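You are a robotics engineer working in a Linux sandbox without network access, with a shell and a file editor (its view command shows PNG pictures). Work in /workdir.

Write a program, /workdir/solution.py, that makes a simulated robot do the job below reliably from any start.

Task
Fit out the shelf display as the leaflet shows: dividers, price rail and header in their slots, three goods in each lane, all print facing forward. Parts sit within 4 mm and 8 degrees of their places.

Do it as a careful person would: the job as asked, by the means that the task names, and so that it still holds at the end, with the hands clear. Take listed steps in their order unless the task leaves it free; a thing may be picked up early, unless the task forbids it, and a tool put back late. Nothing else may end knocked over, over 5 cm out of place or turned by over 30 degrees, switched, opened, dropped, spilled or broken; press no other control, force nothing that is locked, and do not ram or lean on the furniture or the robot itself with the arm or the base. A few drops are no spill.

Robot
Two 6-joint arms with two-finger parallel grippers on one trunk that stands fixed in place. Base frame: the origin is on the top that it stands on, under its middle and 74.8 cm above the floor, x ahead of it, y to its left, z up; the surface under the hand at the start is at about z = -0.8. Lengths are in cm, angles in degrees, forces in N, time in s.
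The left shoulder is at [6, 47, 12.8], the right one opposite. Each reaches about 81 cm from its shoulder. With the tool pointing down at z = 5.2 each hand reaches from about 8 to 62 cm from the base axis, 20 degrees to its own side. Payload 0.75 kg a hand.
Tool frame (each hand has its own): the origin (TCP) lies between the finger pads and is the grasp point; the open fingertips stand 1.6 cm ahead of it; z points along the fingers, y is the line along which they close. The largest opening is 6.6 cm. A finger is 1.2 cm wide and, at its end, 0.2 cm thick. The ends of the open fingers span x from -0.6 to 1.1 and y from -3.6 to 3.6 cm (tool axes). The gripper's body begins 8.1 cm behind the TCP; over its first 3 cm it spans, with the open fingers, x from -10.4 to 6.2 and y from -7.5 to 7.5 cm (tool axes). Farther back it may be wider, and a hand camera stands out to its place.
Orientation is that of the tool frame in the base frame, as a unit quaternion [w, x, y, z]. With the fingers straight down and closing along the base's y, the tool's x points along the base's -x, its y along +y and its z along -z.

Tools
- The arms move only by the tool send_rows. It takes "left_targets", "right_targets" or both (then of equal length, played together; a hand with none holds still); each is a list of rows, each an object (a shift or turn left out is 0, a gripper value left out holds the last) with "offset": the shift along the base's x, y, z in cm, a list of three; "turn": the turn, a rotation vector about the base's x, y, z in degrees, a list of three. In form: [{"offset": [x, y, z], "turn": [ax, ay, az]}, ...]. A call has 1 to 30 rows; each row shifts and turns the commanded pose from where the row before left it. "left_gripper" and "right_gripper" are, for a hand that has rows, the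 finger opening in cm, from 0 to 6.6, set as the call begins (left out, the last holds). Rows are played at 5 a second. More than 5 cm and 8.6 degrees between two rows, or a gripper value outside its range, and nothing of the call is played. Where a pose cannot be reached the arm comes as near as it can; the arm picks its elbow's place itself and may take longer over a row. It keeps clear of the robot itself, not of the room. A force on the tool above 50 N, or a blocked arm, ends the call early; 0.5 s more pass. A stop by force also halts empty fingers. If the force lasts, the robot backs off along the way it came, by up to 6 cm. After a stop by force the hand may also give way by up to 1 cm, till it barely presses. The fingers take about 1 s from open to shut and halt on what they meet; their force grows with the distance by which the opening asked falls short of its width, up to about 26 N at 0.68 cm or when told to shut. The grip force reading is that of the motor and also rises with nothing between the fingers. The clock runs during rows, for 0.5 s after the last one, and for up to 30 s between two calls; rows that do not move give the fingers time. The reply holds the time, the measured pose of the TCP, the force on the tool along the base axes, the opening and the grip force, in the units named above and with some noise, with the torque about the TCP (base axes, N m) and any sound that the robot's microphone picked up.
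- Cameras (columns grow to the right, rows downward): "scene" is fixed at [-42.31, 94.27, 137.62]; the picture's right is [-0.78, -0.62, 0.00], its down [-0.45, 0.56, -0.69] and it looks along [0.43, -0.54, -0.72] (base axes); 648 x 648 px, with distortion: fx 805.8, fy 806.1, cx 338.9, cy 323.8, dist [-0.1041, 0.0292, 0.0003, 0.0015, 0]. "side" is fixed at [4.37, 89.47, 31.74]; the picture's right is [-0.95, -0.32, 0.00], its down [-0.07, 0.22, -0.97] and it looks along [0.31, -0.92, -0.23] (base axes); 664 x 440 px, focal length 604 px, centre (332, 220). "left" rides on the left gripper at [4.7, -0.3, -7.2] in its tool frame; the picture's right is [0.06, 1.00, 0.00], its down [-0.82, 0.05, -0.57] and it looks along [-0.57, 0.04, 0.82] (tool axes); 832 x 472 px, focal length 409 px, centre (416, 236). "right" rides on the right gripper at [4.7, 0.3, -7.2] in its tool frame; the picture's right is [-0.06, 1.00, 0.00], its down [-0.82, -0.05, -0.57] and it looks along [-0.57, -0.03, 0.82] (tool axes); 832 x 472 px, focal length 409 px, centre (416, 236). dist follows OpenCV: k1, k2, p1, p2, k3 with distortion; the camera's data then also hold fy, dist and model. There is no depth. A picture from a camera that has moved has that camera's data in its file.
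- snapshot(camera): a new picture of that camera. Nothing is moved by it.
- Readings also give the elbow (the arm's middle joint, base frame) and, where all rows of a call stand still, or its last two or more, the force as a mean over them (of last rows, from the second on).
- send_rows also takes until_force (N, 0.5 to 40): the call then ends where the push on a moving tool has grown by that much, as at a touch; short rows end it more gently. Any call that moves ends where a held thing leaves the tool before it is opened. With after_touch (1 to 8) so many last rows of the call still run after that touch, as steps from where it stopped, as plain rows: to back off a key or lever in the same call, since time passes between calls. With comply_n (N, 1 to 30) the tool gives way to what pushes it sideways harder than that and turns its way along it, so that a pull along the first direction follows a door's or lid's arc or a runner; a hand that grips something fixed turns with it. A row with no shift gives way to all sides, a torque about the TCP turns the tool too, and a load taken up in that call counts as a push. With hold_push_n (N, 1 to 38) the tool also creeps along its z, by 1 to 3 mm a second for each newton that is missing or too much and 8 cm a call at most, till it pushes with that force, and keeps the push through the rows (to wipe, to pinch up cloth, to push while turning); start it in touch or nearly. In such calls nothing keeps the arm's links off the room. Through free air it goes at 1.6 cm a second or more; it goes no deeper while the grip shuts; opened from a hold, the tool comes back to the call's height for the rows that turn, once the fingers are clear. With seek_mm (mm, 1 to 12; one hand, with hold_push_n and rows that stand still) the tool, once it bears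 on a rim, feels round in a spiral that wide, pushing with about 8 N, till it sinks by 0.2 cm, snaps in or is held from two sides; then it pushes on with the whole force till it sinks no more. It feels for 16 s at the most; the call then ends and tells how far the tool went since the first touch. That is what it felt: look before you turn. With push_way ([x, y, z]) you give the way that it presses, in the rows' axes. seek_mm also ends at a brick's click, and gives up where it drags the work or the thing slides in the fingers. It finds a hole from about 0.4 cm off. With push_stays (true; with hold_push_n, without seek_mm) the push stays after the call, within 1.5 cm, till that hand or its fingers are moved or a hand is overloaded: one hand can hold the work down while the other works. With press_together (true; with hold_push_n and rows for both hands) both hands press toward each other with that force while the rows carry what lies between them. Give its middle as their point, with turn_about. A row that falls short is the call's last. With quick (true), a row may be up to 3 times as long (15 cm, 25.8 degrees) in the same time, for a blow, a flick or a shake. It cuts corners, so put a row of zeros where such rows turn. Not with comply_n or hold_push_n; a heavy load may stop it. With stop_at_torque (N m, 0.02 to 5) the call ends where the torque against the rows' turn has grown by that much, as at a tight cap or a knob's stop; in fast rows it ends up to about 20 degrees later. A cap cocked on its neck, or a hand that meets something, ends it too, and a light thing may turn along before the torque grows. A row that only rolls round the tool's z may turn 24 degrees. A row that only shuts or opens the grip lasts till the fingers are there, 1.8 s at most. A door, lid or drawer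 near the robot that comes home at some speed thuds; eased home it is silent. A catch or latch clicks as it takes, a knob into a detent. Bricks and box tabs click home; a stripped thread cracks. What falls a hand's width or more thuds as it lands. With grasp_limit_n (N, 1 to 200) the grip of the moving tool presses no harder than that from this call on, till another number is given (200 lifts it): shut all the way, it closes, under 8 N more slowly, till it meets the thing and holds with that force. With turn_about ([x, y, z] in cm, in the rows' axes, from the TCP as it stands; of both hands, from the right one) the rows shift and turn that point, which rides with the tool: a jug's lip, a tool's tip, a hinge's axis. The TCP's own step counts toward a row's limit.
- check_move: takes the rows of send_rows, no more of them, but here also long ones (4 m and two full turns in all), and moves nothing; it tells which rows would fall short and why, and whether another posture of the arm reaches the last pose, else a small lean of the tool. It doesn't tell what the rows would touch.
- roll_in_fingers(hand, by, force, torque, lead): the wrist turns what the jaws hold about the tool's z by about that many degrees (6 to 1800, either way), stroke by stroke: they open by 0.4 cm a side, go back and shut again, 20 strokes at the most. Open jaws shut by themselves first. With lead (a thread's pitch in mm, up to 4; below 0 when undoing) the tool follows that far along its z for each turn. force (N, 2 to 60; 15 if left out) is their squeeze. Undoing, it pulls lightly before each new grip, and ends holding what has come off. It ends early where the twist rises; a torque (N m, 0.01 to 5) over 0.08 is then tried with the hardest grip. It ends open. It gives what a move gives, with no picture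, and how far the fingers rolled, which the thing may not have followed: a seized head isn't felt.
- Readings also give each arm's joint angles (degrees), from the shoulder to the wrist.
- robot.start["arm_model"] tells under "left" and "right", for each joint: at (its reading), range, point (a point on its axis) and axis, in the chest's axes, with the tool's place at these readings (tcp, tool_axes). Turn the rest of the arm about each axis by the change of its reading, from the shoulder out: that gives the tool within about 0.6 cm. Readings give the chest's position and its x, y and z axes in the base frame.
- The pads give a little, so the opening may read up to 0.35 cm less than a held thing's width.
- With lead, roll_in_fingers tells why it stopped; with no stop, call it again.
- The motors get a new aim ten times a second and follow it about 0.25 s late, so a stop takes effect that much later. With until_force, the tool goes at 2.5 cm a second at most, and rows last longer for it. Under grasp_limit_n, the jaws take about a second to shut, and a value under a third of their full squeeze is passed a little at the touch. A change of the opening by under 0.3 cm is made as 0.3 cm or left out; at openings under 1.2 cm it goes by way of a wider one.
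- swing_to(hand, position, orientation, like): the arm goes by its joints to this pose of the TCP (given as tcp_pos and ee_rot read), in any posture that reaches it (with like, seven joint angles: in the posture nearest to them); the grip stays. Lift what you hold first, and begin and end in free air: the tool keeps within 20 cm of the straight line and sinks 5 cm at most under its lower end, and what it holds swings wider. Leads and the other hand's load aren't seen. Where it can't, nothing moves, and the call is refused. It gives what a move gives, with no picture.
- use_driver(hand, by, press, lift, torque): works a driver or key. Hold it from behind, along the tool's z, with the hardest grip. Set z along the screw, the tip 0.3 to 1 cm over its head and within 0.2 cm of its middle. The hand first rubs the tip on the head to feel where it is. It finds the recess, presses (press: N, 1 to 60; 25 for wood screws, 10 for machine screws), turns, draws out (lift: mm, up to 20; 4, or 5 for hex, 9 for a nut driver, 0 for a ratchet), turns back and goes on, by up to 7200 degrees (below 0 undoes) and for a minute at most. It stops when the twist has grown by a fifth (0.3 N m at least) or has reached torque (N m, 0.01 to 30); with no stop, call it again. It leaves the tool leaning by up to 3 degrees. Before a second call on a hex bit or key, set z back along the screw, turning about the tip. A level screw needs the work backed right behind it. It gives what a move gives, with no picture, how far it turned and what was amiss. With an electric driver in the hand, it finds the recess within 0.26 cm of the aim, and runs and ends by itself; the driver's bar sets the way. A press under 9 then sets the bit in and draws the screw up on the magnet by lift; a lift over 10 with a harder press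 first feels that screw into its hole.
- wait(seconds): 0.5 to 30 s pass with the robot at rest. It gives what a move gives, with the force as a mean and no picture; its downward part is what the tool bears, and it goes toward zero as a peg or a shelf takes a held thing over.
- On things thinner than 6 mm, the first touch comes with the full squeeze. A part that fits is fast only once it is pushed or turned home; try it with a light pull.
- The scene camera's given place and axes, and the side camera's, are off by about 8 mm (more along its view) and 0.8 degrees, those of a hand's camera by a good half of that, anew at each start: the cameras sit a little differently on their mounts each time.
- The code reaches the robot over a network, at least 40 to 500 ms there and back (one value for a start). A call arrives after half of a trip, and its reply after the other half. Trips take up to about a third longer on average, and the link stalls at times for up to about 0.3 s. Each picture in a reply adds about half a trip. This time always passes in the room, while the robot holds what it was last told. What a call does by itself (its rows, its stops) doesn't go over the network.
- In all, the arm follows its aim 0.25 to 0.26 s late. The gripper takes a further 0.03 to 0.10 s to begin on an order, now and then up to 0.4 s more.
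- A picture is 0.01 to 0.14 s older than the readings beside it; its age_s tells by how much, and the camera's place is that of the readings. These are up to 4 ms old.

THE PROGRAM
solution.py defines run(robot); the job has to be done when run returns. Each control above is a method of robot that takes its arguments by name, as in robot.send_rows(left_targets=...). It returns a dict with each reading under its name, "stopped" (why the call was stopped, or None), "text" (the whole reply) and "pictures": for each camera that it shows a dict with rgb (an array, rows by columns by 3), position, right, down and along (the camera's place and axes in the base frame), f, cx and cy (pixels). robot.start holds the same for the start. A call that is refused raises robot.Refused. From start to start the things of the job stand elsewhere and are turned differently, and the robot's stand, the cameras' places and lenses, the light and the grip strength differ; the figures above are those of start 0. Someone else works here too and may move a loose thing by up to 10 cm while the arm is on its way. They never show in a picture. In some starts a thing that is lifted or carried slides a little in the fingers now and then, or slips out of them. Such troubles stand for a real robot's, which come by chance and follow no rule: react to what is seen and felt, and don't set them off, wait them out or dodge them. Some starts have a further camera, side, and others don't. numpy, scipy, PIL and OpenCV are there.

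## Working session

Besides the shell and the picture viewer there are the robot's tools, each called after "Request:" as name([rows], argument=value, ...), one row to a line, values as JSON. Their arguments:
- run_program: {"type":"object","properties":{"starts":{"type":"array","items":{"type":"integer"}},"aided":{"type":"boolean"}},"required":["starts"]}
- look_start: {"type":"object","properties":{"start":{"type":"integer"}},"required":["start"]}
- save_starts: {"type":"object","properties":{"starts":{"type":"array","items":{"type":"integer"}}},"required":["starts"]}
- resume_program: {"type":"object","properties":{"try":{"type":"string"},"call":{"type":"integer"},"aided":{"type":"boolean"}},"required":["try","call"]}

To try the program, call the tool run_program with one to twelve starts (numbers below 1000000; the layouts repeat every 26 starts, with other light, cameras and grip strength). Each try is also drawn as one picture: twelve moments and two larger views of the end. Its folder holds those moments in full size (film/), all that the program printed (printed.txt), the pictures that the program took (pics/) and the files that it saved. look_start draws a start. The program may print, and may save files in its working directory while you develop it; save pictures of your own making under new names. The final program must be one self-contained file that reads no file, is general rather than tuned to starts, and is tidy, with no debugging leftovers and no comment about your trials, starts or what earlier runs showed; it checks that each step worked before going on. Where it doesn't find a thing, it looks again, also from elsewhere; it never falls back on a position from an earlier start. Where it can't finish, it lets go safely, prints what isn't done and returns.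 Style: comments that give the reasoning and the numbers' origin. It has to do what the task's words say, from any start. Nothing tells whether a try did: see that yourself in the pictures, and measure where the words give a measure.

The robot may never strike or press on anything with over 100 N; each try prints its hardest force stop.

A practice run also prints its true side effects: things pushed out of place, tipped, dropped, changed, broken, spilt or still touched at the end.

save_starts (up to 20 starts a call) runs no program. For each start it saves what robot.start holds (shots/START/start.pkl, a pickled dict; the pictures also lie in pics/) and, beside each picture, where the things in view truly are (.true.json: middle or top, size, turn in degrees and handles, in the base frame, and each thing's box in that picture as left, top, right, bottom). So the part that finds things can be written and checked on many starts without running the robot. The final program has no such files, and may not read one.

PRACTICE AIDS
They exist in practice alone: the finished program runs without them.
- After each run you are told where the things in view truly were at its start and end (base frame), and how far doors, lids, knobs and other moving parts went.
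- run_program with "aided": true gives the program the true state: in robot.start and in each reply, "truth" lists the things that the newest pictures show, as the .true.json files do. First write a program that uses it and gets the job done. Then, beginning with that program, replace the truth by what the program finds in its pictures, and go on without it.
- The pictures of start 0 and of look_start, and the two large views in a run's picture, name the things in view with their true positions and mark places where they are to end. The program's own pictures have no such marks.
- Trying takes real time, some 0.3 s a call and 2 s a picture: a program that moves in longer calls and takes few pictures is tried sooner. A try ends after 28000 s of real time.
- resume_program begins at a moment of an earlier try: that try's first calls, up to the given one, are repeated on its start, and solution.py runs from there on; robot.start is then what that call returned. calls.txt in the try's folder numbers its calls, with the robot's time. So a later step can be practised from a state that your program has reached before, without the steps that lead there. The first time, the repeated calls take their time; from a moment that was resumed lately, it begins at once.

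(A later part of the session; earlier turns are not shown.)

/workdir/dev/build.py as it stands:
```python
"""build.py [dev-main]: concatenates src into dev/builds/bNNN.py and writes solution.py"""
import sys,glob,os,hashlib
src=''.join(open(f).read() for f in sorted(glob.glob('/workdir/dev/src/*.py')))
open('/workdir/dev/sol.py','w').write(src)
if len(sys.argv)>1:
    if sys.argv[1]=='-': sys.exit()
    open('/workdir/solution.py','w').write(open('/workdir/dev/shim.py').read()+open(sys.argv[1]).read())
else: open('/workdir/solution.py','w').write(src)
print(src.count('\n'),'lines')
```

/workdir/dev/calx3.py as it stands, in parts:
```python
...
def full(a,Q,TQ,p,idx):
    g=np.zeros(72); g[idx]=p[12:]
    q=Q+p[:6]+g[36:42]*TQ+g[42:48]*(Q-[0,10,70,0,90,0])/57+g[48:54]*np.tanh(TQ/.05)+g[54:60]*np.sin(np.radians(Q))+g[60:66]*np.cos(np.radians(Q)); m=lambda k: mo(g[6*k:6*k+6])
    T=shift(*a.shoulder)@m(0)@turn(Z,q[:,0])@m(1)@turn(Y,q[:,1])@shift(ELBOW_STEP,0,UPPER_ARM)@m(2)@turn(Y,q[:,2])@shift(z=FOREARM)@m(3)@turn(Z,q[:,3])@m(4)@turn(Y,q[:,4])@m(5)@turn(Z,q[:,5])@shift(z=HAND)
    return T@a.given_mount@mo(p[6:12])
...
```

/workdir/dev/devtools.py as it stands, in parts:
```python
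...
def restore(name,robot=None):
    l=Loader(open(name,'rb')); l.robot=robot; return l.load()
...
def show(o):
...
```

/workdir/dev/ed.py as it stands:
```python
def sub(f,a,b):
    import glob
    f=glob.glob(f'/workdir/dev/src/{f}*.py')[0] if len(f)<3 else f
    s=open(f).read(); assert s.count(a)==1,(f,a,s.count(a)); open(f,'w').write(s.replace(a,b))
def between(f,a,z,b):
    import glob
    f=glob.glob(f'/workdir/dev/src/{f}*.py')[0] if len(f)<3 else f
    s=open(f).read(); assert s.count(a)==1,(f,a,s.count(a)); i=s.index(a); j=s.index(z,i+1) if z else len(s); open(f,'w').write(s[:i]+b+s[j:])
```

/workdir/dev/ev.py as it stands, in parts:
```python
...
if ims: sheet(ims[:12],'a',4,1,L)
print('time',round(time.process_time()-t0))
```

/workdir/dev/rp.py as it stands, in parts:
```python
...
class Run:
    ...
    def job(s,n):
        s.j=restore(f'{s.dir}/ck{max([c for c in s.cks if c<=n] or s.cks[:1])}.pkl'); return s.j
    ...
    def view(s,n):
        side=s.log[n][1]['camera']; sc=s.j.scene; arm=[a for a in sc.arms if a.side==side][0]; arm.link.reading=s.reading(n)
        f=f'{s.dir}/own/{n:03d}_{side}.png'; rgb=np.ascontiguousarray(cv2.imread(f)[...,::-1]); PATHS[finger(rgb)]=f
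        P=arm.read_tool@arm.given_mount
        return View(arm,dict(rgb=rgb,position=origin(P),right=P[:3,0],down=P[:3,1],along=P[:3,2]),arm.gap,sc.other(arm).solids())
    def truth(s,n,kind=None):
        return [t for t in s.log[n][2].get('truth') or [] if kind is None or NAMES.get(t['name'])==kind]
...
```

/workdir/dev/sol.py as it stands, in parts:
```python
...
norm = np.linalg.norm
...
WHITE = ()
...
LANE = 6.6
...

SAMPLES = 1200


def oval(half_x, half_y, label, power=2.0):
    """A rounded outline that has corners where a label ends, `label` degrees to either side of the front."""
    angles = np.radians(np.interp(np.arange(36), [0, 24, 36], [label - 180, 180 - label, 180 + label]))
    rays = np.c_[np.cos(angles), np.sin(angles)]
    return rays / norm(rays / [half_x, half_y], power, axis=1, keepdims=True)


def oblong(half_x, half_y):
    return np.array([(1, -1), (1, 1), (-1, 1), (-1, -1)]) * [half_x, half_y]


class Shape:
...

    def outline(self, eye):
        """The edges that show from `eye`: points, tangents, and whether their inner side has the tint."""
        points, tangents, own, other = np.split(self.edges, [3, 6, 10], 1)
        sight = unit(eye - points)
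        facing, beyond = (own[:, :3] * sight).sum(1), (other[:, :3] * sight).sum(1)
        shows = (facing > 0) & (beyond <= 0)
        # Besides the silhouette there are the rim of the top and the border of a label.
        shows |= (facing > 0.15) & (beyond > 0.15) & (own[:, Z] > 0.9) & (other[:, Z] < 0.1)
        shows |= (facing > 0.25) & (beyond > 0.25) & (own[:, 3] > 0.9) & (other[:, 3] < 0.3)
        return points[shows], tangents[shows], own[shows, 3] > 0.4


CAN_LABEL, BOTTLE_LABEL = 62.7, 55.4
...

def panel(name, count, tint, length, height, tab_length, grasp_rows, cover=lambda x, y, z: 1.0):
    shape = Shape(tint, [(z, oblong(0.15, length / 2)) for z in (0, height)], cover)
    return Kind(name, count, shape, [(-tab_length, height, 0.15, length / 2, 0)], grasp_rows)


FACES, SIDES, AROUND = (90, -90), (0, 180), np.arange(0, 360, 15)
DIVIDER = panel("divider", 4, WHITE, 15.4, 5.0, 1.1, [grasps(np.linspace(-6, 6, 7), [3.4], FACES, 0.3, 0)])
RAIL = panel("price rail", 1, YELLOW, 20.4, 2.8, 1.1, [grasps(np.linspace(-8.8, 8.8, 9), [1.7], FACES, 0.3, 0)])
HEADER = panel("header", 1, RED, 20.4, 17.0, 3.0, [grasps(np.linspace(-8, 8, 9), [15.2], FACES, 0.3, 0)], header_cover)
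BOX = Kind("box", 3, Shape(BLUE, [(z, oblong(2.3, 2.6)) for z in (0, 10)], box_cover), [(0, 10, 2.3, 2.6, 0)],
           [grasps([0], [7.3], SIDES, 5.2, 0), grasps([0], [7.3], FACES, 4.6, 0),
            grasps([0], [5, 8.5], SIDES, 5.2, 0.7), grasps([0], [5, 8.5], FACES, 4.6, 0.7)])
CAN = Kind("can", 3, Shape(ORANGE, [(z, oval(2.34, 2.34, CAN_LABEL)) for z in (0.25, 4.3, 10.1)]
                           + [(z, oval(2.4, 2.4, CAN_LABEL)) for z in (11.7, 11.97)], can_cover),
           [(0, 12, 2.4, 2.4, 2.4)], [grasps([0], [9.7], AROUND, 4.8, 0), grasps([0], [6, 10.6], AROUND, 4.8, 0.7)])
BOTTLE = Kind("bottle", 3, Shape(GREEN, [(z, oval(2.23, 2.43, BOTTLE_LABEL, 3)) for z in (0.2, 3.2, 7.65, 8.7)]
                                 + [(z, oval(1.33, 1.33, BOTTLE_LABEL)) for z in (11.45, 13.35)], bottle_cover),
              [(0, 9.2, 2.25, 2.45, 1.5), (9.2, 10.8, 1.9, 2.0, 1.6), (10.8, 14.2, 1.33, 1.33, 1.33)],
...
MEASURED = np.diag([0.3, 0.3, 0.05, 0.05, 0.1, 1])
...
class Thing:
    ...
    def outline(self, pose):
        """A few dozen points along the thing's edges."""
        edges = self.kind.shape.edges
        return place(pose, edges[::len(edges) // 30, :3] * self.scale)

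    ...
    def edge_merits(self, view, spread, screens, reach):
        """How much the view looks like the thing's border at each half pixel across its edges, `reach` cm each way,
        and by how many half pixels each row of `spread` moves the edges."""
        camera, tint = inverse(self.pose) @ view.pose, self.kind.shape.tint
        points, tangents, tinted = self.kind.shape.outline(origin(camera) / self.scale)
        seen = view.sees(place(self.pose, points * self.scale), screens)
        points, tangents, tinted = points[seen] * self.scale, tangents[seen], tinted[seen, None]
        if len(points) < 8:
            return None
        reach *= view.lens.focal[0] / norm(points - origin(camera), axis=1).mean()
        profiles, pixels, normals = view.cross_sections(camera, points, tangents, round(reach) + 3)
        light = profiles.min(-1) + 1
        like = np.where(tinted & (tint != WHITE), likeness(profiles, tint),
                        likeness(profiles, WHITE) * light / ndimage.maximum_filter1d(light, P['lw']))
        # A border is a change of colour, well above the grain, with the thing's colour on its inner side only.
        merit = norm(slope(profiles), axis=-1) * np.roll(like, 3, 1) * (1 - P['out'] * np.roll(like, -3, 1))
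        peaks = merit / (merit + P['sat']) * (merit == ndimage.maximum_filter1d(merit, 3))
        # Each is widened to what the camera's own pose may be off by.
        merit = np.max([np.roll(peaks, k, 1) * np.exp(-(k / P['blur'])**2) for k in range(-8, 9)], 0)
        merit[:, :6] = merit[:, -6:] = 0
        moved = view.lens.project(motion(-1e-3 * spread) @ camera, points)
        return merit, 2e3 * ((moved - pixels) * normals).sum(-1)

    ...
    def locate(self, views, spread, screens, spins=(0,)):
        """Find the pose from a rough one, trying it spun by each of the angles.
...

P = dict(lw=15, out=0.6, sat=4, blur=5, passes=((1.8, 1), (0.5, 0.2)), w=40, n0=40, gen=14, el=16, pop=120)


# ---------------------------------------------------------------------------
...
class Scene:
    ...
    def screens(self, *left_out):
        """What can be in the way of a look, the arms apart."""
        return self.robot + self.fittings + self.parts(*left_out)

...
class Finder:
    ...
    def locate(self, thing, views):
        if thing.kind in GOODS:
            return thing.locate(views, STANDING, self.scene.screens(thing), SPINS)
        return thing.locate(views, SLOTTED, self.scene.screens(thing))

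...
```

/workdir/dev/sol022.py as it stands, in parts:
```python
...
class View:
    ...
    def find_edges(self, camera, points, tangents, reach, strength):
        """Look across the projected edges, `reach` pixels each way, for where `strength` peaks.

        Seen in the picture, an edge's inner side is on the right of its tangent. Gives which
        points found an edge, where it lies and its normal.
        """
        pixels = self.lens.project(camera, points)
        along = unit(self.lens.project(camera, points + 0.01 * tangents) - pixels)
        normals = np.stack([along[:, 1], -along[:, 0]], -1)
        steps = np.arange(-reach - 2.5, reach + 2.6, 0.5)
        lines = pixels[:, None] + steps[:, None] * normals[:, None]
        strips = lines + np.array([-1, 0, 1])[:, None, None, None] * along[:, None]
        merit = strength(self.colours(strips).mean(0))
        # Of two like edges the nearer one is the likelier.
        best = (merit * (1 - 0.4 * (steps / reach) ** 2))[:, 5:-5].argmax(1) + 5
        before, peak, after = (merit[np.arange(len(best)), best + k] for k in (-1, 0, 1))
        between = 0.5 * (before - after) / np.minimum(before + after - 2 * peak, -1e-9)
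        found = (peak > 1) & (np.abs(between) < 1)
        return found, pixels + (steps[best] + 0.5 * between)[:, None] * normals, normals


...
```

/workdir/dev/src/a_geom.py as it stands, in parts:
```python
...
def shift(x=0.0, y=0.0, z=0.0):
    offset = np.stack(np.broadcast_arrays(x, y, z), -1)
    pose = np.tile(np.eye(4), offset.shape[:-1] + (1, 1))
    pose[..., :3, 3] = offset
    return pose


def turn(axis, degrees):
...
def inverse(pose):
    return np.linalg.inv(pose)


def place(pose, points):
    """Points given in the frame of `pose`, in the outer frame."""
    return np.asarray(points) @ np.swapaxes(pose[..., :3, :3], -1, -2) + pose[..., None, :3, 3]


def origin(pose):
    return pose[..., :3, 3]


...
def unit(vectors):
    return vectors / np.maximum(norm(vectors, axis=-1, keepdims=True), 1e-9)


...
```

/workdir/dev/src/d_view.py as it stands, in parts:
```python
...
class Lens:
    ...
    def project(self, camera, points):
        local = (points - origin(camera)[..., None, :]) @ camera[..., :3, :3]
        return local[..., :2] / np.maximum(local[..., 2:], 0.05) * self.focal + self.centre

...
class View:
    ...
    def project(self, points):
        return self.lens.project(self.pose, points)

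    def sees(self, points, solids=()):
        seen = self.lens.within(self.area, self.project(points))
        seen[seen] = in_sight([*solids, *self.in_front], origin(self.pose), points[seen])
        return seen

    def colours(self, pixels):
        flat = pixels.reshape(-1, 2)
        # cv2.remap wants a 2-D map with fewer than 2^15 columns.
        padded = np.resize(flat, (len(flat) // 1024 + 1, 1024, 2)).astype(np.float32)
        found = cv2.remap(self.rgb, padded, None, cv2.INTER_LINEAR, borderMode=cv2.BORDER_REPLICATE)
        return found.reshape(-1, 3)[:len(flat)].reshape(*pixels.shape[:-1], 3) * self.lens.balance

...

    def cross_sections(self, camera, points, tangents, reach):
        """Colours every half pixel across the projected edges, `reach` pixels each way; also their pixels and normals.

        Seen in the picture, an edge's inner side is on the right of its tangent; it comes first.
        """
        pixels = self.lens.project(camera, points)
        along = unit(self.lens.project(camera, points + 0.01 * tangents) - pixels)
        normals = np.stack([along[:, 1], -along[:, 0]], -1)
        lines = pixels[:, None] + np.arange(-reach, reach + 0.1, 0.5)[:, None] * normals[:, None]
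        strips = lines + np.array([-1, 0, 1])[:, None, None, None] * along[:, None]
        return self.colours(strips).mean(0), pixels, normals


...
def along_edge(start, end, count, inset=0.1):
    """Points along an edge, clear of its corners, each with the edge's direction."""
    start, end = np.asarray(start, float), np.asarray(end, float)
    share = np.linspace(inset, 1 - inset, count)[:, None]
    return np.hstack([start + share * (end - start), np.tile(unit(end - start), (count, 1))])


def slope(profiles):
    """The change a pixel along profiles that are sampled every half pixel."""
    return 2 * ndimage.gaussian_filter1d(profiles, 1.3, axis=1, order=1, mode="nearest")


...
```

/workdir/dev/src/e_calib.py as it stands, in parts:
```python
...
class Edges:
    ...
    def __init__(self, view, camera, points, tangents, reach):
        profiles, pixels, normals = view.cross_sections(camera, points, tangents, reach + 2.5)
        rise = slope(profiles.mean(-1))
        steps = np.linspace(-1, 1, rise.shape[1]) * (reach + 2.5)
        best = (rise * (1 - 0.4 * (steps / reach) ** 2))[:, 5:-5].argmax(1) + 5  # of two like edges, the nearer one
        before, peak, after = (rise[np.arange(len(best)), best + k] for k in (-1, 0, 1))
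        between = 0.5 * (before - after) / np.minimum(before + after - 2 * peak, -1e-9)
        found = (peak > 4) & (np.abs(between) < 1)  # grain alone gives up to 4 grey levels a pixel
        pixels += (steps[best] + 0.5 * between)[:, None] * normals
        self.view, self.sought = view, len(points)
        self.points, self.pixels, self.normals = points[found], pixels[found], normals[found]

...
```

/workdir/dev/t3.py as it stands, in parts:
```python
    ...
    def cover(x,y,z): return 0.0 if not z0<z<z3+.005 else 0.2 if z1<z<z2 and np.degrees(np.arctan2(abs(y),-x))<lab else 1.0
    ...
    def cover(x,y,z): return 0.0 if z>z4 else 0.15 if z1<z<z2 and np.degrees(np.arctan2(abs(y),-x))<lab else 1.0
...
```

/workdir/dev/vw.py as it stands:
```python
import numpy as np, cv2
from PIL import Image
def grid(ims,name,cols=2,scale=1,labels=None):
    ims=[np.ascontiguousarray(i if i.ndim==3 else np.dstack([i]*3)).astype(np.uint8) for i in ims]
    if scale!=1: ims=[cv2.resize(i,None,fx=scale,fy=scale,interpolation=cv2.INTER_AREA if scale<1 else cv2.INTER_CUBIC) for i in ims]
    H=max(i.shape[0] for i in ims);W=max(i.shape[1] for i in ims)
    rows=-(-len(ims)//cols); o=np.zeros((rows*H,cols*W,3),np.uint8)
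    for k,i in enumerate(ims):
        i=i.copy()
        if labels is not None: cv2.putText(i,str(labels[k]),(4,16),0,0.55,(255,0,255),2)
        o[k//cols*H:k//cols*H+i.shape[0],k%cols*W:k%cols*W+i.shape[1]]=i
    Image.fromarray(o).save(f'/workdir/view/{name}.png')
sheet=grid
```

View /workdir/view/a.png

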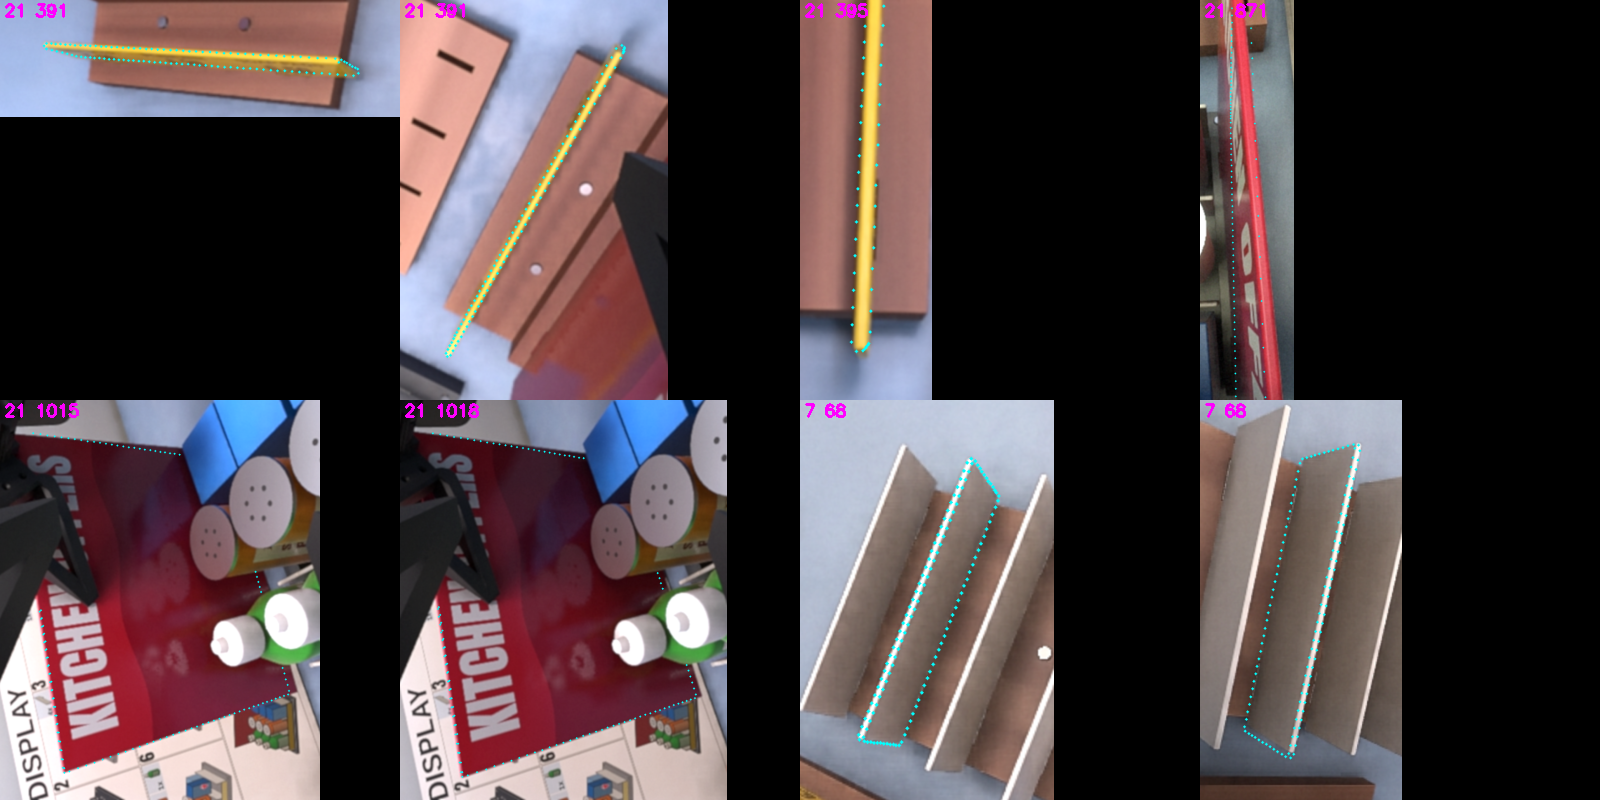

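```bash
cd /workdir/dev; cat > t18.py <<'EOF'
from rp import *
ims=[];L=[]
for run,ns in (('022_start21',(813,409,97,156)),('022_start9',(279,347,101)),('022_start17',(149,))):
    for c in restore(f'/workdir/runs/{run}/cases.pkl'):
        if c['who']=='measure_hold' and (c['n'] in ns or c['n']-1 in ns):
            T=Thing(c['kind'],c['old'],c['scale']); v=[v for v in c['views'] if v.gap>1][0]
            T.locate([v],np.diag([.3,.6,.3,1,1,1]),c['screens'])
            y0=5 if T.kind is DIVIDER else 6.6; side=np.sign(origin(inverse(T.pose)@v.pose)); 
            z,y=np.mgrid[.5:-3.5:-.0125,-2:2:.0125]; P=np.stack([0*y+.15*side[0],y+y0*side[1],z],-1)*T.scale
            im=np.clip(v.colours(v.project(place(T.pose,P.reshape(-1,3)))).reshape(*y.shape,3)*1.5,0,255).astype(np.uint8)
            im[40::80,::4]=(0,255,255); im[::4,80::80]=(0,255,255); ims.append(im); L.append(f"{T.kind.name} {c['n']}")
sheet(ims,'a',4,1,L)
EOF
python t18.py
```

```text
(no output)
```

View /workdir/view/a.png

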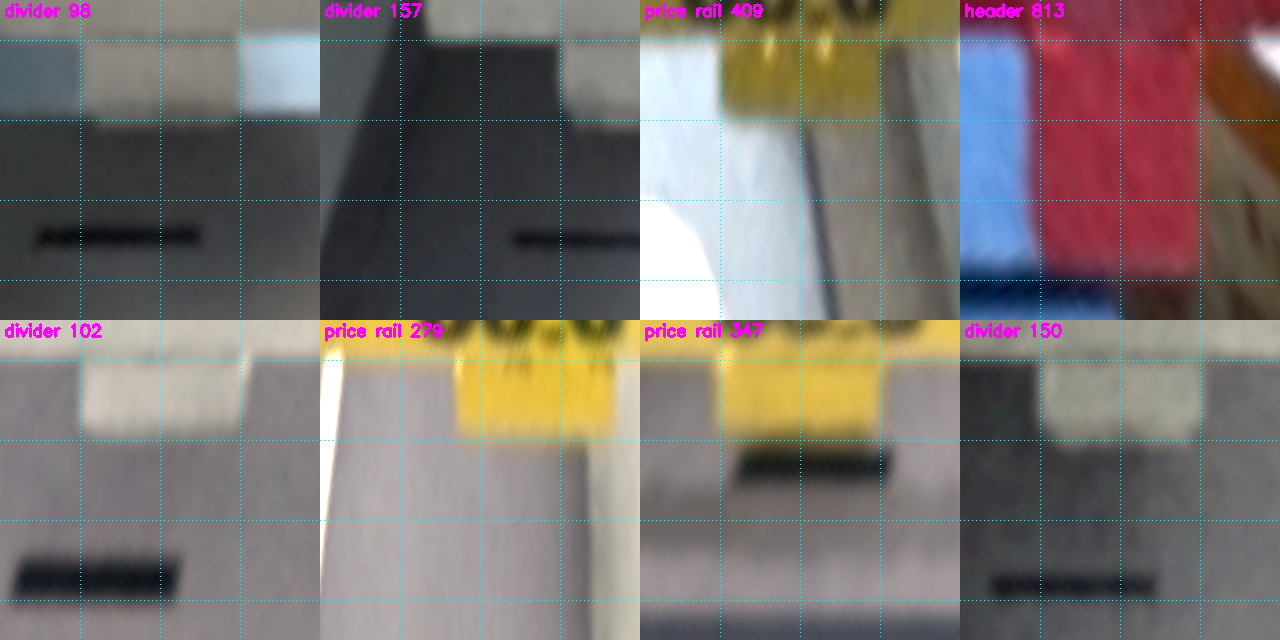

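```bash
cd /workdir/dev; python - <<'EOF'
from ed import *
between('f','def oval(','    def outline(self, eye)','''def oval(half_x, half_y, z, label, power=2.0):
    """A level, rounded ring that has corners where a label ends, `label` degrees to either side of the front."""
    angles = np.radians(np.interp(np.arange(36), [0, 24, 36], [label - 180, 180 - label, 180 + label]))
    rays = np.c_[np.cos(angles), np.sin(angles)]
    return np.c_[rays / norm(rays / [half_x, half_y], power, axis=1, keepdims=True), np.full(36, z)]


class Shape:
    """A skin stretched over rings of corners, as samples of its faces and of its edges.

    `cover` tells, for a point of the skin, what share of it around there has the tint.
    """

    def __init__(self, tint, rings, cover):
        self.tint = tint
        count, corners = len(rings[0]), np.vstack(rings)
        faces = [[k * count + n for k, n in ((low, a), (low, (a + 1) % count), (low + 1, (a + 1) % count), (low + 1, a))]
                 for low in range(len(rings) - 1) for a in range(count)]
        faces += [list(range(count))[::-1], list(range(len(corners) - count, len(corners)))]
        beside = {}
        for face in faces:
            middle = (corners[face].min(0) + corners[face].max(0)) / 2
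            normal = unit(np.cross(corners[face], corners[np.roll(face, -1)]).sum(0))
            beside.update({side: (middle, normal) for side in zip(face, np.roll(face, -1))})
        # Each edge is listed once for either face: point, tangent, then normal and cover of its own and the other face.
        rows = []
        for a, b in beside:
            samples = int(norm((corners[b] - corners[a]) * [1, 1, P['dense']]) / 0.45) + 1
            for row in along_edge(corners[b], corners[a], samples, 0.5 / samples):
                rows.append(np.concatenate([row, *([*normal, cover(*(0.98 * row[:3] + 0.02 * middle))]
                                                   for middle, normal in (beside[a, b], beside[b, a]))]))
        self.edges = np.array(rows)
        # Of a white part only the lit top stands out.
        triangles = np.array([(middle, corners[a], corners[b]) for (a, b), (middle, normal) in beside.items()
                              if tint != WHITE or normal[Z] > 0.9])
        areas = np.cross(triangles[:, 1] - triangles[:, 0], triangles[:, 2] - triangles[:, 0])
        random, total = np.random.default_rng(0), np.cumsum(norm(areas, axis=1))
        picks = random.permutation(np.searchsorted(total, np.linspace(0, total[-1], SAMPLES // 2)))
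        points = np.einsum("nk,nkd->nd", random.dirichlet([1, 1, 1], len(picks)), triangles[picks])
        # Each sample has a twin opposite, so that front and back are told apart by the very same spots.
        self.points, self.normals = (np.hstack([half, half * [-1, -1, 1]]).reshape(-1, 3)
                                     for half in (points, unit(areas[picks])))
        self.cover = np.array([cover(*point) for point in self.points])

''')
sub('f',"    shape = Shape(tint, [(z, oblong(0.15, length / 2)) for z in (0, height)], cover)\n","""    \"\"\"A sheet 3 mm thick with two tabs 2 cm wide, `tab_place` to either side of its middle.\"\"\"
    half = [(tab_place - 1, 0), (tab_place - 1, 0.1 - tab_length), (tab_place + 1, 0.1 - tab_length), (tab_place + 1, 0),
            (length / 2, 0), (length / 2, height)]
    rim = half + [(-y, z) for y, z in half[::-1]]
    shape = Shape(tint, [[(x, y, z) for y, z in rim] for x in (-0.15, 0.15)], cover)
""")
sub('f','length, height, tab_length, grasp_rows','length, height, tab_place, tab_length, grasp_rows')
sub('f','15.4, 5.0, 1.1','15.4, 5.0, 5.0, 1.1'); sub('f','20.4, 2.8, 1.1','20.4, 2.8, LANE, 1.1'); sub('f','20.4, 17.0, 3.0','20.4, 17.0, LANE, 3.0')
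sub('f','[(z, oblong(2.3, 2.6)) for z in (0, 10)]','[[(2.3, -2.6, z), (2.3, 2.6, z), (-2.3, 2.6, z), (-2.3, -2.6, z)] for z in (0, 10)]')
sub('f','(z, oval(2.34, 2.34, CAN_LABEL))','oval(2.34, 2.34, z, CAN_LABEL)'); sub('f','(z, oval(2.4, 2.4, CAN_LABEL))','oval(2.4, 2.4, z, CAN_LABEL)')
sub('f','(z, oval(2.23, 2.43, BOTTLE_LABEL, 3))','oval(2.23, 2.43, z, BOTTLE_LABEL, 3)'); sub('f','(z, oval(1.33, 1.33, BOTTLE_LABEL))','oval(1.33, 1.33, z, BOTTLE_LABEL)')
between('f','\n\nP = dict(',None,'')
sub('f','SAMPLES = 1200\n','''SAMPLES = 1200
import os
P = dict(lw=15, out=0.6, sat=4, blur=5, passes=((1.8, 1), (0.5, 0.2)), w=40, n0=40, gen=14, el=16, pop=120, dense=1)
P.update(eval("dict(%s)" % os.environ.get("P", "")))
''')
sub('ev.py',"print('time'","""A=np.vstack(list(E.values())); d=norm(A[:,:3],axis=1)
print(os.environ.get('P'),'kick',kick,'>2.5mm',(d>2.5).sum(),'>5mm',(d>5).sum(),'median',np.median(d).round(2),end=' ')
print('time'""")
EOF
python build.py -; (python ev.py only="divider|rail|header" > h1.txt & python ev.py v=4 only="divider|rail|header" kick=.7 > h2.txt; wait); cat h1.txt h2.txt
```

```text
divider inspect           43 rms [0.8 0.8 0.9 0.3 0.5] max [2.9 1.8 4.3 0.9 1.2] merit [0.53 0.8 ] lead 0.533
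divider last_look         30 rms [0.5 0.9 0.  0.4 0.5] max [1.2 2.3 0.1 0.7 1.3] merit [0.36 0.78] lead 0.362
divider measure_hold      95 rms [0.7 0.6 0.8 0.4 0.6] max [2.  1.8 1.9 1.6 2.5] merit [0.19 0.47] lead 0.186
header inspect             2 rms [0.7 1.1 0.5 0.6 0.9] max [0.9 1.5 0.6 0.8 1. ] merit [0.52 0.63] lead 0.522
header last_look           3 rms [1.2 0.5 0.  1.4 1.1] max [2.1 0.9 0.  2.5 1.5] merit [0.14 0.24] lead 0.142
header measure_hold       23 rms [1.6 0.6 0.6 0.5 0.6] max [6.6 1.5 1.1 1.2 1.5] merit [0.37 0.4 ] lead 0.372
price rail inspect        11 rms [0.4 0.5 0.6 0.3 1.6] max [1.  1.4 1.5 0.5 4.3] merit [0.29 0.61] lead 0.287
price rail last_look       9 rms [0.5 1.3 0.  0.4 1.5] max [0.8 1.9 0.  0.6 4. ] merit [0.26 0.39] lead 0.257
price rail measure_hold   23 rms [0.7 1.7 0.8 0.3 0.4] max [1.3 3.7 2.  0.7 0.8] merit [0.48 0.52] lead 0.483
None kick 0.0 >2.5mm 12 >5mm 1 median 0.98 time 11
start17 87 divider measure_hold [ 0.7  7.9 -1.1  0.7  0. ] [0.65 0.65]
start17 166 divider inspect [-0.4  5.8  0.4 -0.   0.5] [0.8 0.8]
start17 353 price rail inspect [ 0.1 20.9  0.2  0.2  1. ] [0.6 0.6]
start21 122 divider inspect [-0.1 18.   0.2  0.5  0.2] [0.71 0.71]
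start21 228 divider measure_hold [-0.1 -7.8  0.9  0.4  1.7] [0.46 0.46]
start21 244 divider last_look [-0.9  4.   0.3  0.4 -0.9] [0.43 0.43]
start21 299 divider measure_hold [-0.4 -7.9  0.8  0.6 -0.5] [0.44 0.44]
start21 350 divider inspect [-0.1 -4.5  0.1  0.6 -0.5] [0.81 0.81]
start21 391 price rail inspect [0.7 3.5 0.8 0.4 6.2] [0.39 0.39]
start21 395 price rail last_look [-0.8  3.8 -0.2 -0.   4.1] [0.2 0.2]
start21 1004 header measure_hold [ 0.8  1.  -7.  -0.5 -0.7] [0.47 0.47]
start21 1015 header measure_hold [ 5.9  1.2 -0.5  1.2  1.7] [0.5 0.5]
start3 246 price rail inspect [-0.   8.8 -0.3 -0.6  0.1] [0.34 0.34]
start7 68 divider inspect [-1.8  0.4  4.1 -0.1  0.5] [0.77 0.77]
start7 156 divider measure_hold [-1.5 15.2  1.3 -0.1 -0.1] [0.18 0.18]
start7 181 divider measure_hold [-1.2  1.5  2.2 -1.2  4. ] [0.11 0.11]
start7 261 divider inspect [ 1.  18.   0.  -0.1  0.5] [0.55 0.55]
start7 300 divider inspect [ 3.5 -4.5 -1.1  0.   0.5] [0.73 0.73]
start9 244 divider inspect [-0.2 -5.3 -1.8  0.1  0.5] [0.8 0.8]
divider inspect           43 rms [0.8 4.3 1.  0.3 0.6] max [ 3.5 18.   4.1  1.1  1.2] merit [0.52 0.8 ] lead 0.519
divider last_look         30 rms [0.6 2.  0.4 0.4 0.5] max [1.2 4.  1.  1.  1.3] merit [0.35 0.76] lead 0.35
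divider measure_hold      95 rms [0.8 2.2 0.9 0.5 0.7] max [ 2.1 15.2  2.2  1.5  4. ] merit [0.11 0.46] lead 0.11
header inspect             2 rms [0.8 1.2 1.4 0.5 1.1] max [1.1 1.7 1.7 0.6 1.1] merit [0.49 0.61] lead 0.492
header last_look           3 rms [1.5 0.5 0.4 0.8 1. ] max [2.2 0.9 0.5 1.3 1.4] merit [0.13 0.25] lead 0.131
header measure_hold       23 rms [1.7 0.7 1.6 0.5 0.7] max [5.9 1.5 7.  1.2 1.7] merit [0.36 0.4 ] lead 0.364
price rail inspect        11 rms [0.5 7.  1.2 0.3 2.2] max [ 0.9 20.9  2.5  0.6  6.2] merit [0.34 0.59] lead 0.335
price rail last_look       9 rms [0.6 2.6 0.3 0.4 1.5] max [0.8 3.8 0.7 0.6 4.1] merit [0.2  0.37] lead 0.199
price rail measure_hold   23 rms [0.7 1.8 0.9 0.4 0.5] max [1.3 3.8 2.2 0.8 0.9] merit [0.46 0.52] lead 0.459
None kick 0.7 >2.5mm 40 >5mm 13 median 1.31 time 11
```

```bash
cd /workdir/dev; cat > scan.sh <<'EOF'
#!/bin/bash
# scan.sh "ev args" P1 P2 ...
A=$1; shift
printf '%s\n' "$@" | xargs -P2 -I{} env P={} python ev.py $A | grep kick
EOF
chmod +x scan.sh; ./scan.sh "only=divider|rail|header kick=.7" gen=30 dense=2 w=80 dense=2,gen=30 dense=2,gen=30,w=80 "dense=2,gen=20,passes=((2.2,1),(1.5,.7),(.4,.1))" dense=2,gen=30,blur=3.5 dense=2,gen=30,sat=2 dense=2,gen=30,sat=8 dense=2,gen=30,out=.3 dense=2,gen=30,out=.85 dense=2,gen=30,lw=41 dense=3,gen=30 dense=2,gen=30,n0=100
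```

```text
dense=2 kick 0.7 >2.5mm 38 >5mm 9 median 1.28 time 11
gen=30 kick 0.7 >2.5mm 40 >5mm 12 median 1.28 time 12
w=80 kick 0.7 >2.5mm 38 >5mm 10 median 1.31 time 11
dense=2,gen=30 kick 0.7 >2.5mm 37 >5mm 9 median 1.29 time 13
dense=2,gen=30,w=80 kick 0.7 >2.5mm 36 >5mm 5 median 1.25 time 13
dense=2,gen=20,passes=((2.2,1),(1.5,.7),(.4,.1)) kick 0.7 >2.5mm 31 >5mm 7 median 1.23 time 15
dense=2,gen=30,blur=3.5 kick 0.7 >2.5mm 44 >5mm 14 median 1.28 time 13
dense=2,gen=30,sat=2 kick 0.7 >2.5mm 39 >5mm 10 median 1.3 time 13
dense=2,gen=30,sat=8 kick 0.7 >2.5mm 37 >5mm 9 median 1.24 time 13
dense=2,gen=30,out=.3 kick 0.7 >2.5mm 39 >5mm 10 median 1.27 time 12
dense=2,gen=30,out=.85 kick 0.7 >2.5mm 36 >5mm 9 median 1.3 time 12
dense=2,gen=30,lw=41 kick 0.7 >2.5mm 34 >5mm 9 median 1.28 time 12
dense=3,gen=30 kick 0.7 >2.5mm 37 >5mm 9 median 1.31 time 13
dense=2,gen=30,n0=100 kick 0.7 >2.5mm 39 >5mm 9 median 1.32 time 12
```

```bash
cd /workdir/dev; sed -i 's/^P = dict(lw.*/P = dict(lw=41, out=0.8, sat=8, blur=5, passes=((2.2, 1), (1.5, 0.7), (0.4, 0.1)), w=80, n0=40, gen=16, el=16, pop=120, dense=2)/' src/f_things.py; python build.py -; ./scan.sh "only=divider|rail|header kick=.7" w=80 w=160 w=300 blur=6.5 sat=14 lw=201 ; python ev.py v=4.5 kick=.7 
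```

```text
w=160 kick 0.7 >2.5mm 36 >5mm 10 median 1.24 time 14
w=80 kick 0.7 >2.5mm 34 >5mm 5 median 1.22 time 14
w=300 kick 0.7 >2.5mm 38 >5mm 13 median 1.25 time 14
blur=6.5 kick 0.7 >2.5mm 29 >5mm 5 median 1.19 time 14
sat=14 kick 0.7 >2.5mm 34 >5mm 7 median 1.14 time 13
lw=201 kick 0.7 >2.5mm 34 >5mm 5 median 1.2 time 13
start21 122 divider inspect [-0.1 18.  -0.1  0.6  0.3] [0.65 0.65]
start21 244 divider last_look [-0.8  4.6  0.3  0.4 -0.8] [0.39 0.39]
start21 306 divider measure_hold [ 0.1 16.4  0.4  0.2 -0. ] [0.2 0.2]
start21 391 price rail inspect [0.3 2.7 1.9 0.3 6.6] [0.38 0.38]
start21 395 price rail last_look [-0.9  3.7 -0.1 -0.1  4.1] [0.17 0.17]
start21 552 can inspect [-0.   0.2  0.6 15.1  0.3] [0.38 0.  ]
start21 701 box measure_hold [  0.4   0.4 -10.7   0.3  -0.2] [0.35 0.35]
start21 871 header last_look [ 2.   0.7  0.1 -2.7 -1.5] [0.11 0.11]
start21 936 header measure_hold [ 1.   0.4 -5.8  0.1  0.3] [0.28 0.28]
start21 1012 header measure_hold [ 1.7  0.7 -7.   1.  -0.4] [0.43 0.43]
start21 1015 header measure_hold [ 5.2  1.1 -0.3  0.7  1.2] [0.46 0.46]
start21 1018 header measure_hold [ 2.2 -0.1 -6.6  0.8  1.6] [0.43 0.43]
start3 66 divider last_look [-0.3 -8.2  0.1 -0.6  0.5] [0.62 0.62]
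start3 246 price rail inspect [-0.1  7.9  1.4 -0.7  0.4] [0.29 0.29]
start3 261 price rail last_look [-0.7 -4.5 -0.2 -0.6  0.4] [0.32 0.32]
start3 275 price rail measure_hold [ 0.8  6.7 -0.8 -0.2  0.9] [0.42 0.42]
start7 68 divider inspect [-1.8  0.2  4.4  0.1  0.5] [0.71 0.71]
start7 175 divider measure_hold [ 0.3 -8.3 -1.1 -1.1  0.4] [0.22 0.22]
start7 189 divider measure_hold [-1.1 19.9  0.2  0.   0.1] [0.06 0.06]
start7 300 divider inspect [ 3.3 -4.3 -0.7 -0.   0.4] [0.67 0.67]
bottle inspect             6 rms [0.5 0.3 0.5 1.3 0.3] max [0.8 0.5 1.  2.  0.3] merit [0.32 0.48] lead 0.092
bottle last_look           3 rms [0.2 0.2 0.3 1.3 0.2] max [0.2 0.2 0.4 1.5 0.3] merit [0.19 0.23] lead 0.192
bottle measure_hold        6 rms [0.6 0.5 0.4 0.7 1.2] max [1.1 0.6 0.6 1.  2.8] merit [0.14 0.33] lead 0.137
box inspect                7 rms [0.7 0.9 0.7 0.7 0.2] max [1.6 2.2 1.2 1.4 0.3] merit [0.52 0.59] lead 0.037
box last_look              4 rms [0.8 0.9 0.3 0.8 0.2] max [1.2 1.9 0.5 1.4 0.2] merit [0.47 0.53] lead 0.47
box measure_hold           6 rms [0.9 0.5 4.5 1.2 0.6] max [ 1.5  1.2 10.7  2.9  0.8] merit [0.35 0.4 ] lead 0.346
can inspect                8 rms [0.5 0.4 0.5 5.4 0.2] max [ 1.1  0.7  0.8 15.1  0.3] merit [0.28 0.38] lead 0.001
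can last_look              3 rms [0.5 0.4 0.3 1.3 0.2] max [0.7 0.7 0.3 1.9 0.3] merit [0.04 0.24] lead 0.041
can measure_hold           6 rms [0.8 0.4 0.3 1.1 0.7] max [1.3 0.6 0.6 1.7 0.9] merit [0.17 0.3 ] lead 0.173
divider inspect           43 rms [0.8 2.9 1.  0.4 0.6] max [ 3.3 18.   4.4  1.1  1.3] merit [0.47 0.75] lead 0.469
divider last_look         30 rms [0.5 2.3 0.4 0.4 0.5] max [1.3 8.2 1.1 0.7 1.3] merit [0.31 0.74] lead 0.308
divider measure_hold      95 rms [0.8 2.8 0.8 0.4 0.6] max [ 3.  19.9  2.2  1.5  2.3] merit [0.06 0.42] lead 0.061
header inspect             2 rms [1.  1.  0.7 0.8 1.1] max [1.4 1.4 0.8 1.  1.4] merit [0.47 0.56] lead 0.47
header last_look           3 rms [1.4 1.7 0.3 1.7 1.1] max [2.  2.5 0.4 2.7 1.5] merit [0.11 0.17] lead 0.108
header measure_hold       23 rms [1.4 0.6 2.4 0.5 0.7] max [5.2 1.6 7.  1.  1.6] merit [0.28 0.37] lead 0.278
price rail inspect        11 rms [0.4 2.6 1.1 0.3 2.2] max [0.8 7.9 1.9 0.7 6.6] merit [0.29 0.57] lead 0.29
price rail last_look       9 rms [0.5 2.1 0.5 0.4 1.5] max [0.9 4.5 1.1 0.6 4.1] merit [0.17 0.36] lead 0.166
price rail measure_hold   23 rms [0.7 2.2 0.9 0.3 0.5] max [1.3 6.7 2.5 0.7 1.2] merit [0.42 0.49] lead 0.422
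None kick 0.7 >2.5mm 34 >5mm 13 median 1.07 time 27
```

View /workdir/view/a.png

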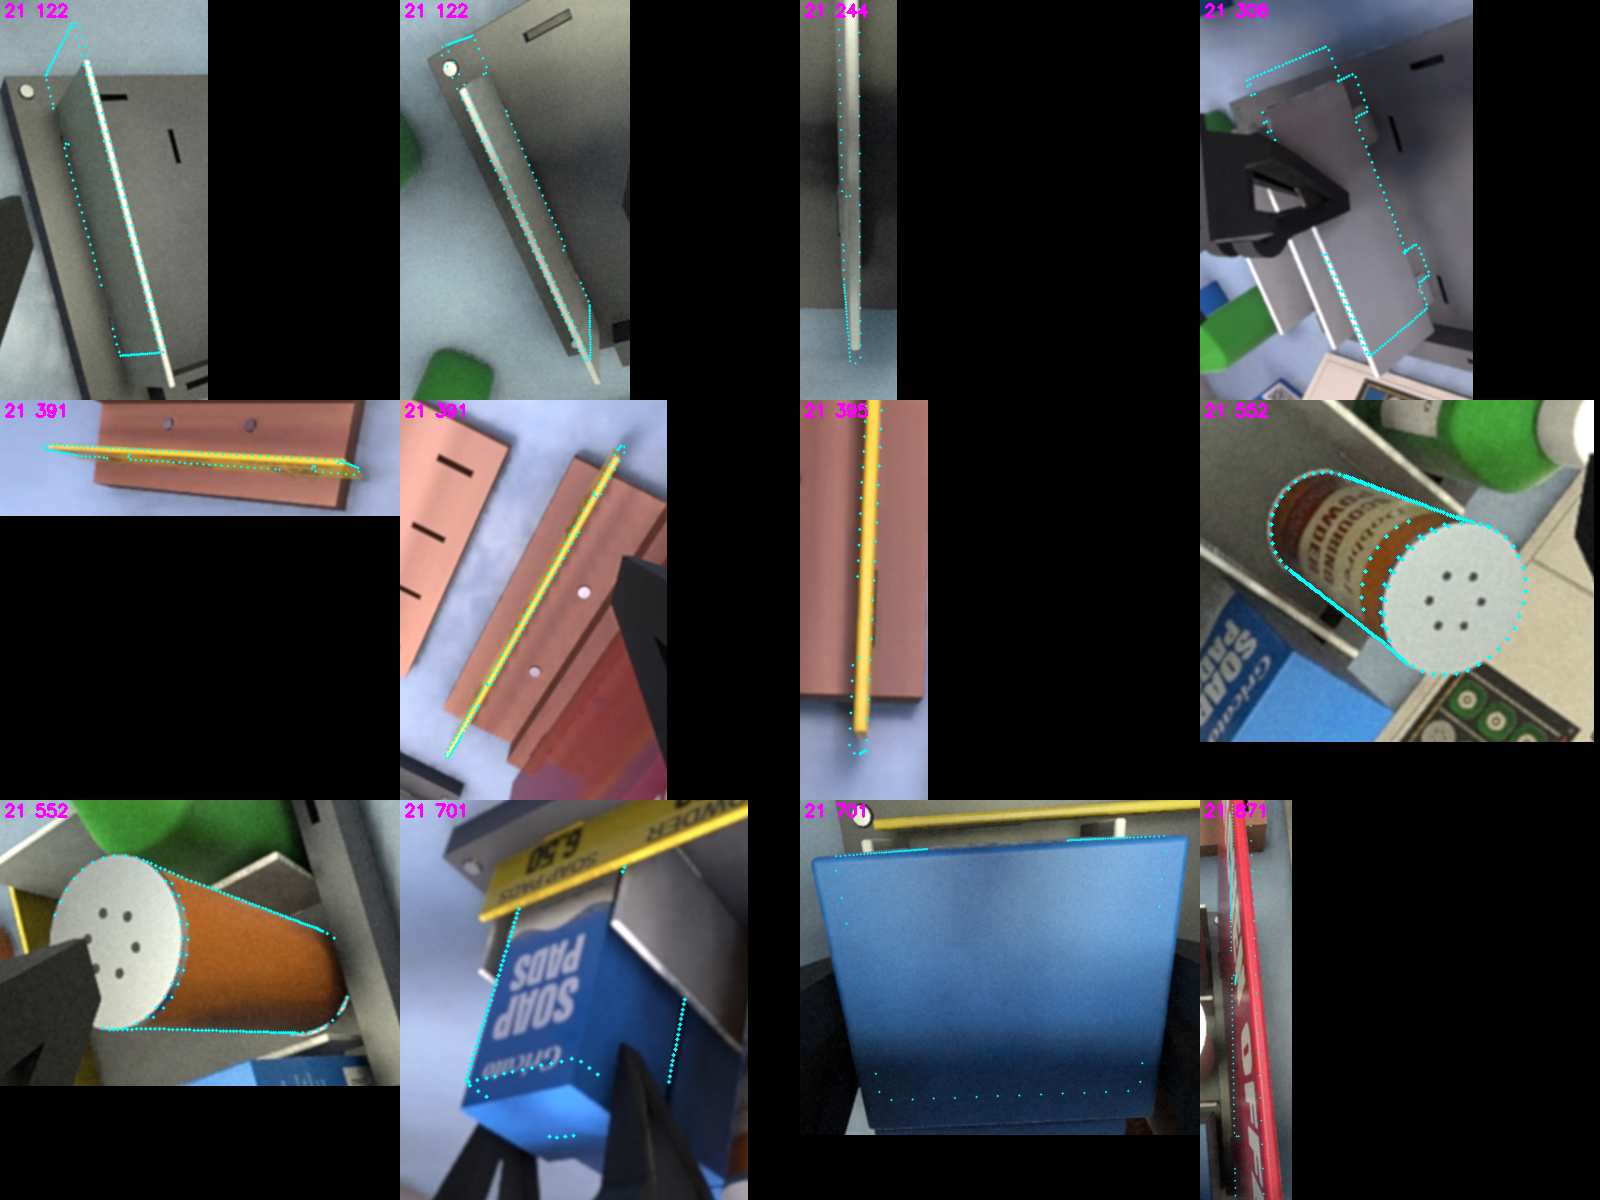

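```bash
cd /workdir/dev; python - <<'EOF'
from ed import *
sub('d','def cross_sections(self, camera, points, tangents, reach):\n        """Colours every half pixel across the projected edges, `reach` pixels each way; also their pixels and normals.','def cross_sections(self, camera, points, tangents, steps):\n        """Colours at these steps, in pixels, across the projected edges; also the edges\' pixels and normals.')
sub('d','np.arange(-reach, reach + 0.1, 0.5)[:, None]','steps[:, None]')
sub('e','''        profiles, pixels, normals = view.cross_sections(camera, points, tangents, reach + 2.5)
        rise = slope(profiles.mean(-1))
        steps = np.linspace(-1, 1, rise.shape[1]) * (reach + 2.5)
''','''        steps = np.arange(-reach - 2.5, reach + 2.6, 0.5)
        profiles, pixels, normals = view.cross_sections(camera, points, tangents, steps)
        rise = slope(profiles.mean(-1))
''')
sub('f','        profiles, pixels, normals = view.cross_sections(camera, points, tangents, round(reach) + 3)\n','''        pitch = max(0.5, reach / P['ns'])
        count = round(reach / pitch) + 6
        profiles, pixels, normals = view.cross_sections(camera, points, tangents, pitch * np.arange(-count, count + 1))
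''')
sub('f','2e3 * ((moved','1e3 / pitch * ((moved')
sub('f','blur=5,','blur=6, ns=50,')
sub('f','range(-8, 9)','range(-10, 11)')
EOF
python build.py -; ./scan.sh "kick=.7" ns=50 ns=35 ns=25 ns=35,w=55 "ns=35,passes=((2.2,1),(1,.6),(.4,.1))" "ns=35,passes=((2,1),(.5,.3))"
cat > t19.py <<'EOF'
from rp import *
ims=[];L=[]
for run in ('022_start21','022_start9','022_start3','022_start17'):
    R=Run(run); s=R.job(0).scene; V=[R.view(n) for n in R.log if R.log[n][0]=='snapshot' and n<(800 if run[-2:]=='21' else 120)]
    for T in [t for t in s.things if t.kind is CAN][:3 if run[-2:]=='21' else 2]:
        tr=lambda v:[t for t in R.truth(int(show(v).split('_')[0]),'can') if norm(np.array(t['centre'][:2])-origin(T.pose)[:2])<1.5]
        top=place(T.pose,oval(2,2,12.3*T.scale,60))
        v=min([v for v in V if tr(v) and v.sees(top,s.screens(T)).all()],key=lambda v:norm(origin(v.pose)-top[0])/unit(origin(v.pose)-top[0])[2])
        T.locate([v],MEASURED,s.screens(T)); P=shift(*origin(T.pose))@turn(Z,tr(v)[0]['yaw']+90)
        y,x=np.mgrid[2.5:-2.5:-.02,-2.5:2.5:.02]
        im=np.clip(v.colours(v.project(place(P,np.stack([x,y,0*x+11.97],-1).reshape(-1,3)*T.scale))).reshape(*y.shape,3),0,255).astype(np.uint8)
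        g=im.mean(2); r=np.hypot(x,y); d=np.clip(np.median(g[r<1.8])-g-15,0,None)*(r<1.7); z=x+1j*y; z-=(z*d).sum()/d.sum()
        print(run,round(np.degrees(np.angle((d*(z/abs(z))**6).sum()))/6,1),round((d*abs(z)).sum()/d.sum(),3),round(np.sqrt((d>d.max()*.45).sum()/6/np.pi)*.02,3))
        im[25::50,::4]=(0,255,255); im[::4,25::50]=(0,255,255); ims.append(im); L.append(run[9:])
sheet(ims,'a',5,1,L)
EOF
python t19.py
```

```text
ns=35 kick 0.7 >2.5mm 25 >5mm 6 median 1.12 time 23
ns=50 kick 0.7 >2.5mm 31 >5mm 8 median 1.13 time 24
ns=25 kick 0.7 >2.5mm 28 >5mm 6 median 1.15 time 21
ns=35,w=55 kick 0.7 >2.5mm 29 >5mm 9 median 1.16 time 22
ns=35,passes=((2,1),(.5,.3)) kick 0.7 >2.5mm 33 >5mm 8 median 1.16 time 19
ns=35,passes=((2.2,1),(1,.6),(.4,.1)) kick 0.7 >2.5mm 29 >5mm 7 median 1.15 time 24
022_start21 -3.6 0.928 0.118
022_start21 -23.4 0.888 0.14
022_start21 23.0 0.824 0.167
022_start9 -28.8 0.894 0.102
022_start9 -29.6 0.896 0.136
022_start3 -29.7 0.904 0.116
022_start3 29.9 0.898 0.12
022_start17 29.5 0.901 0.135
022_start17 29.6 0.901 0.131
```

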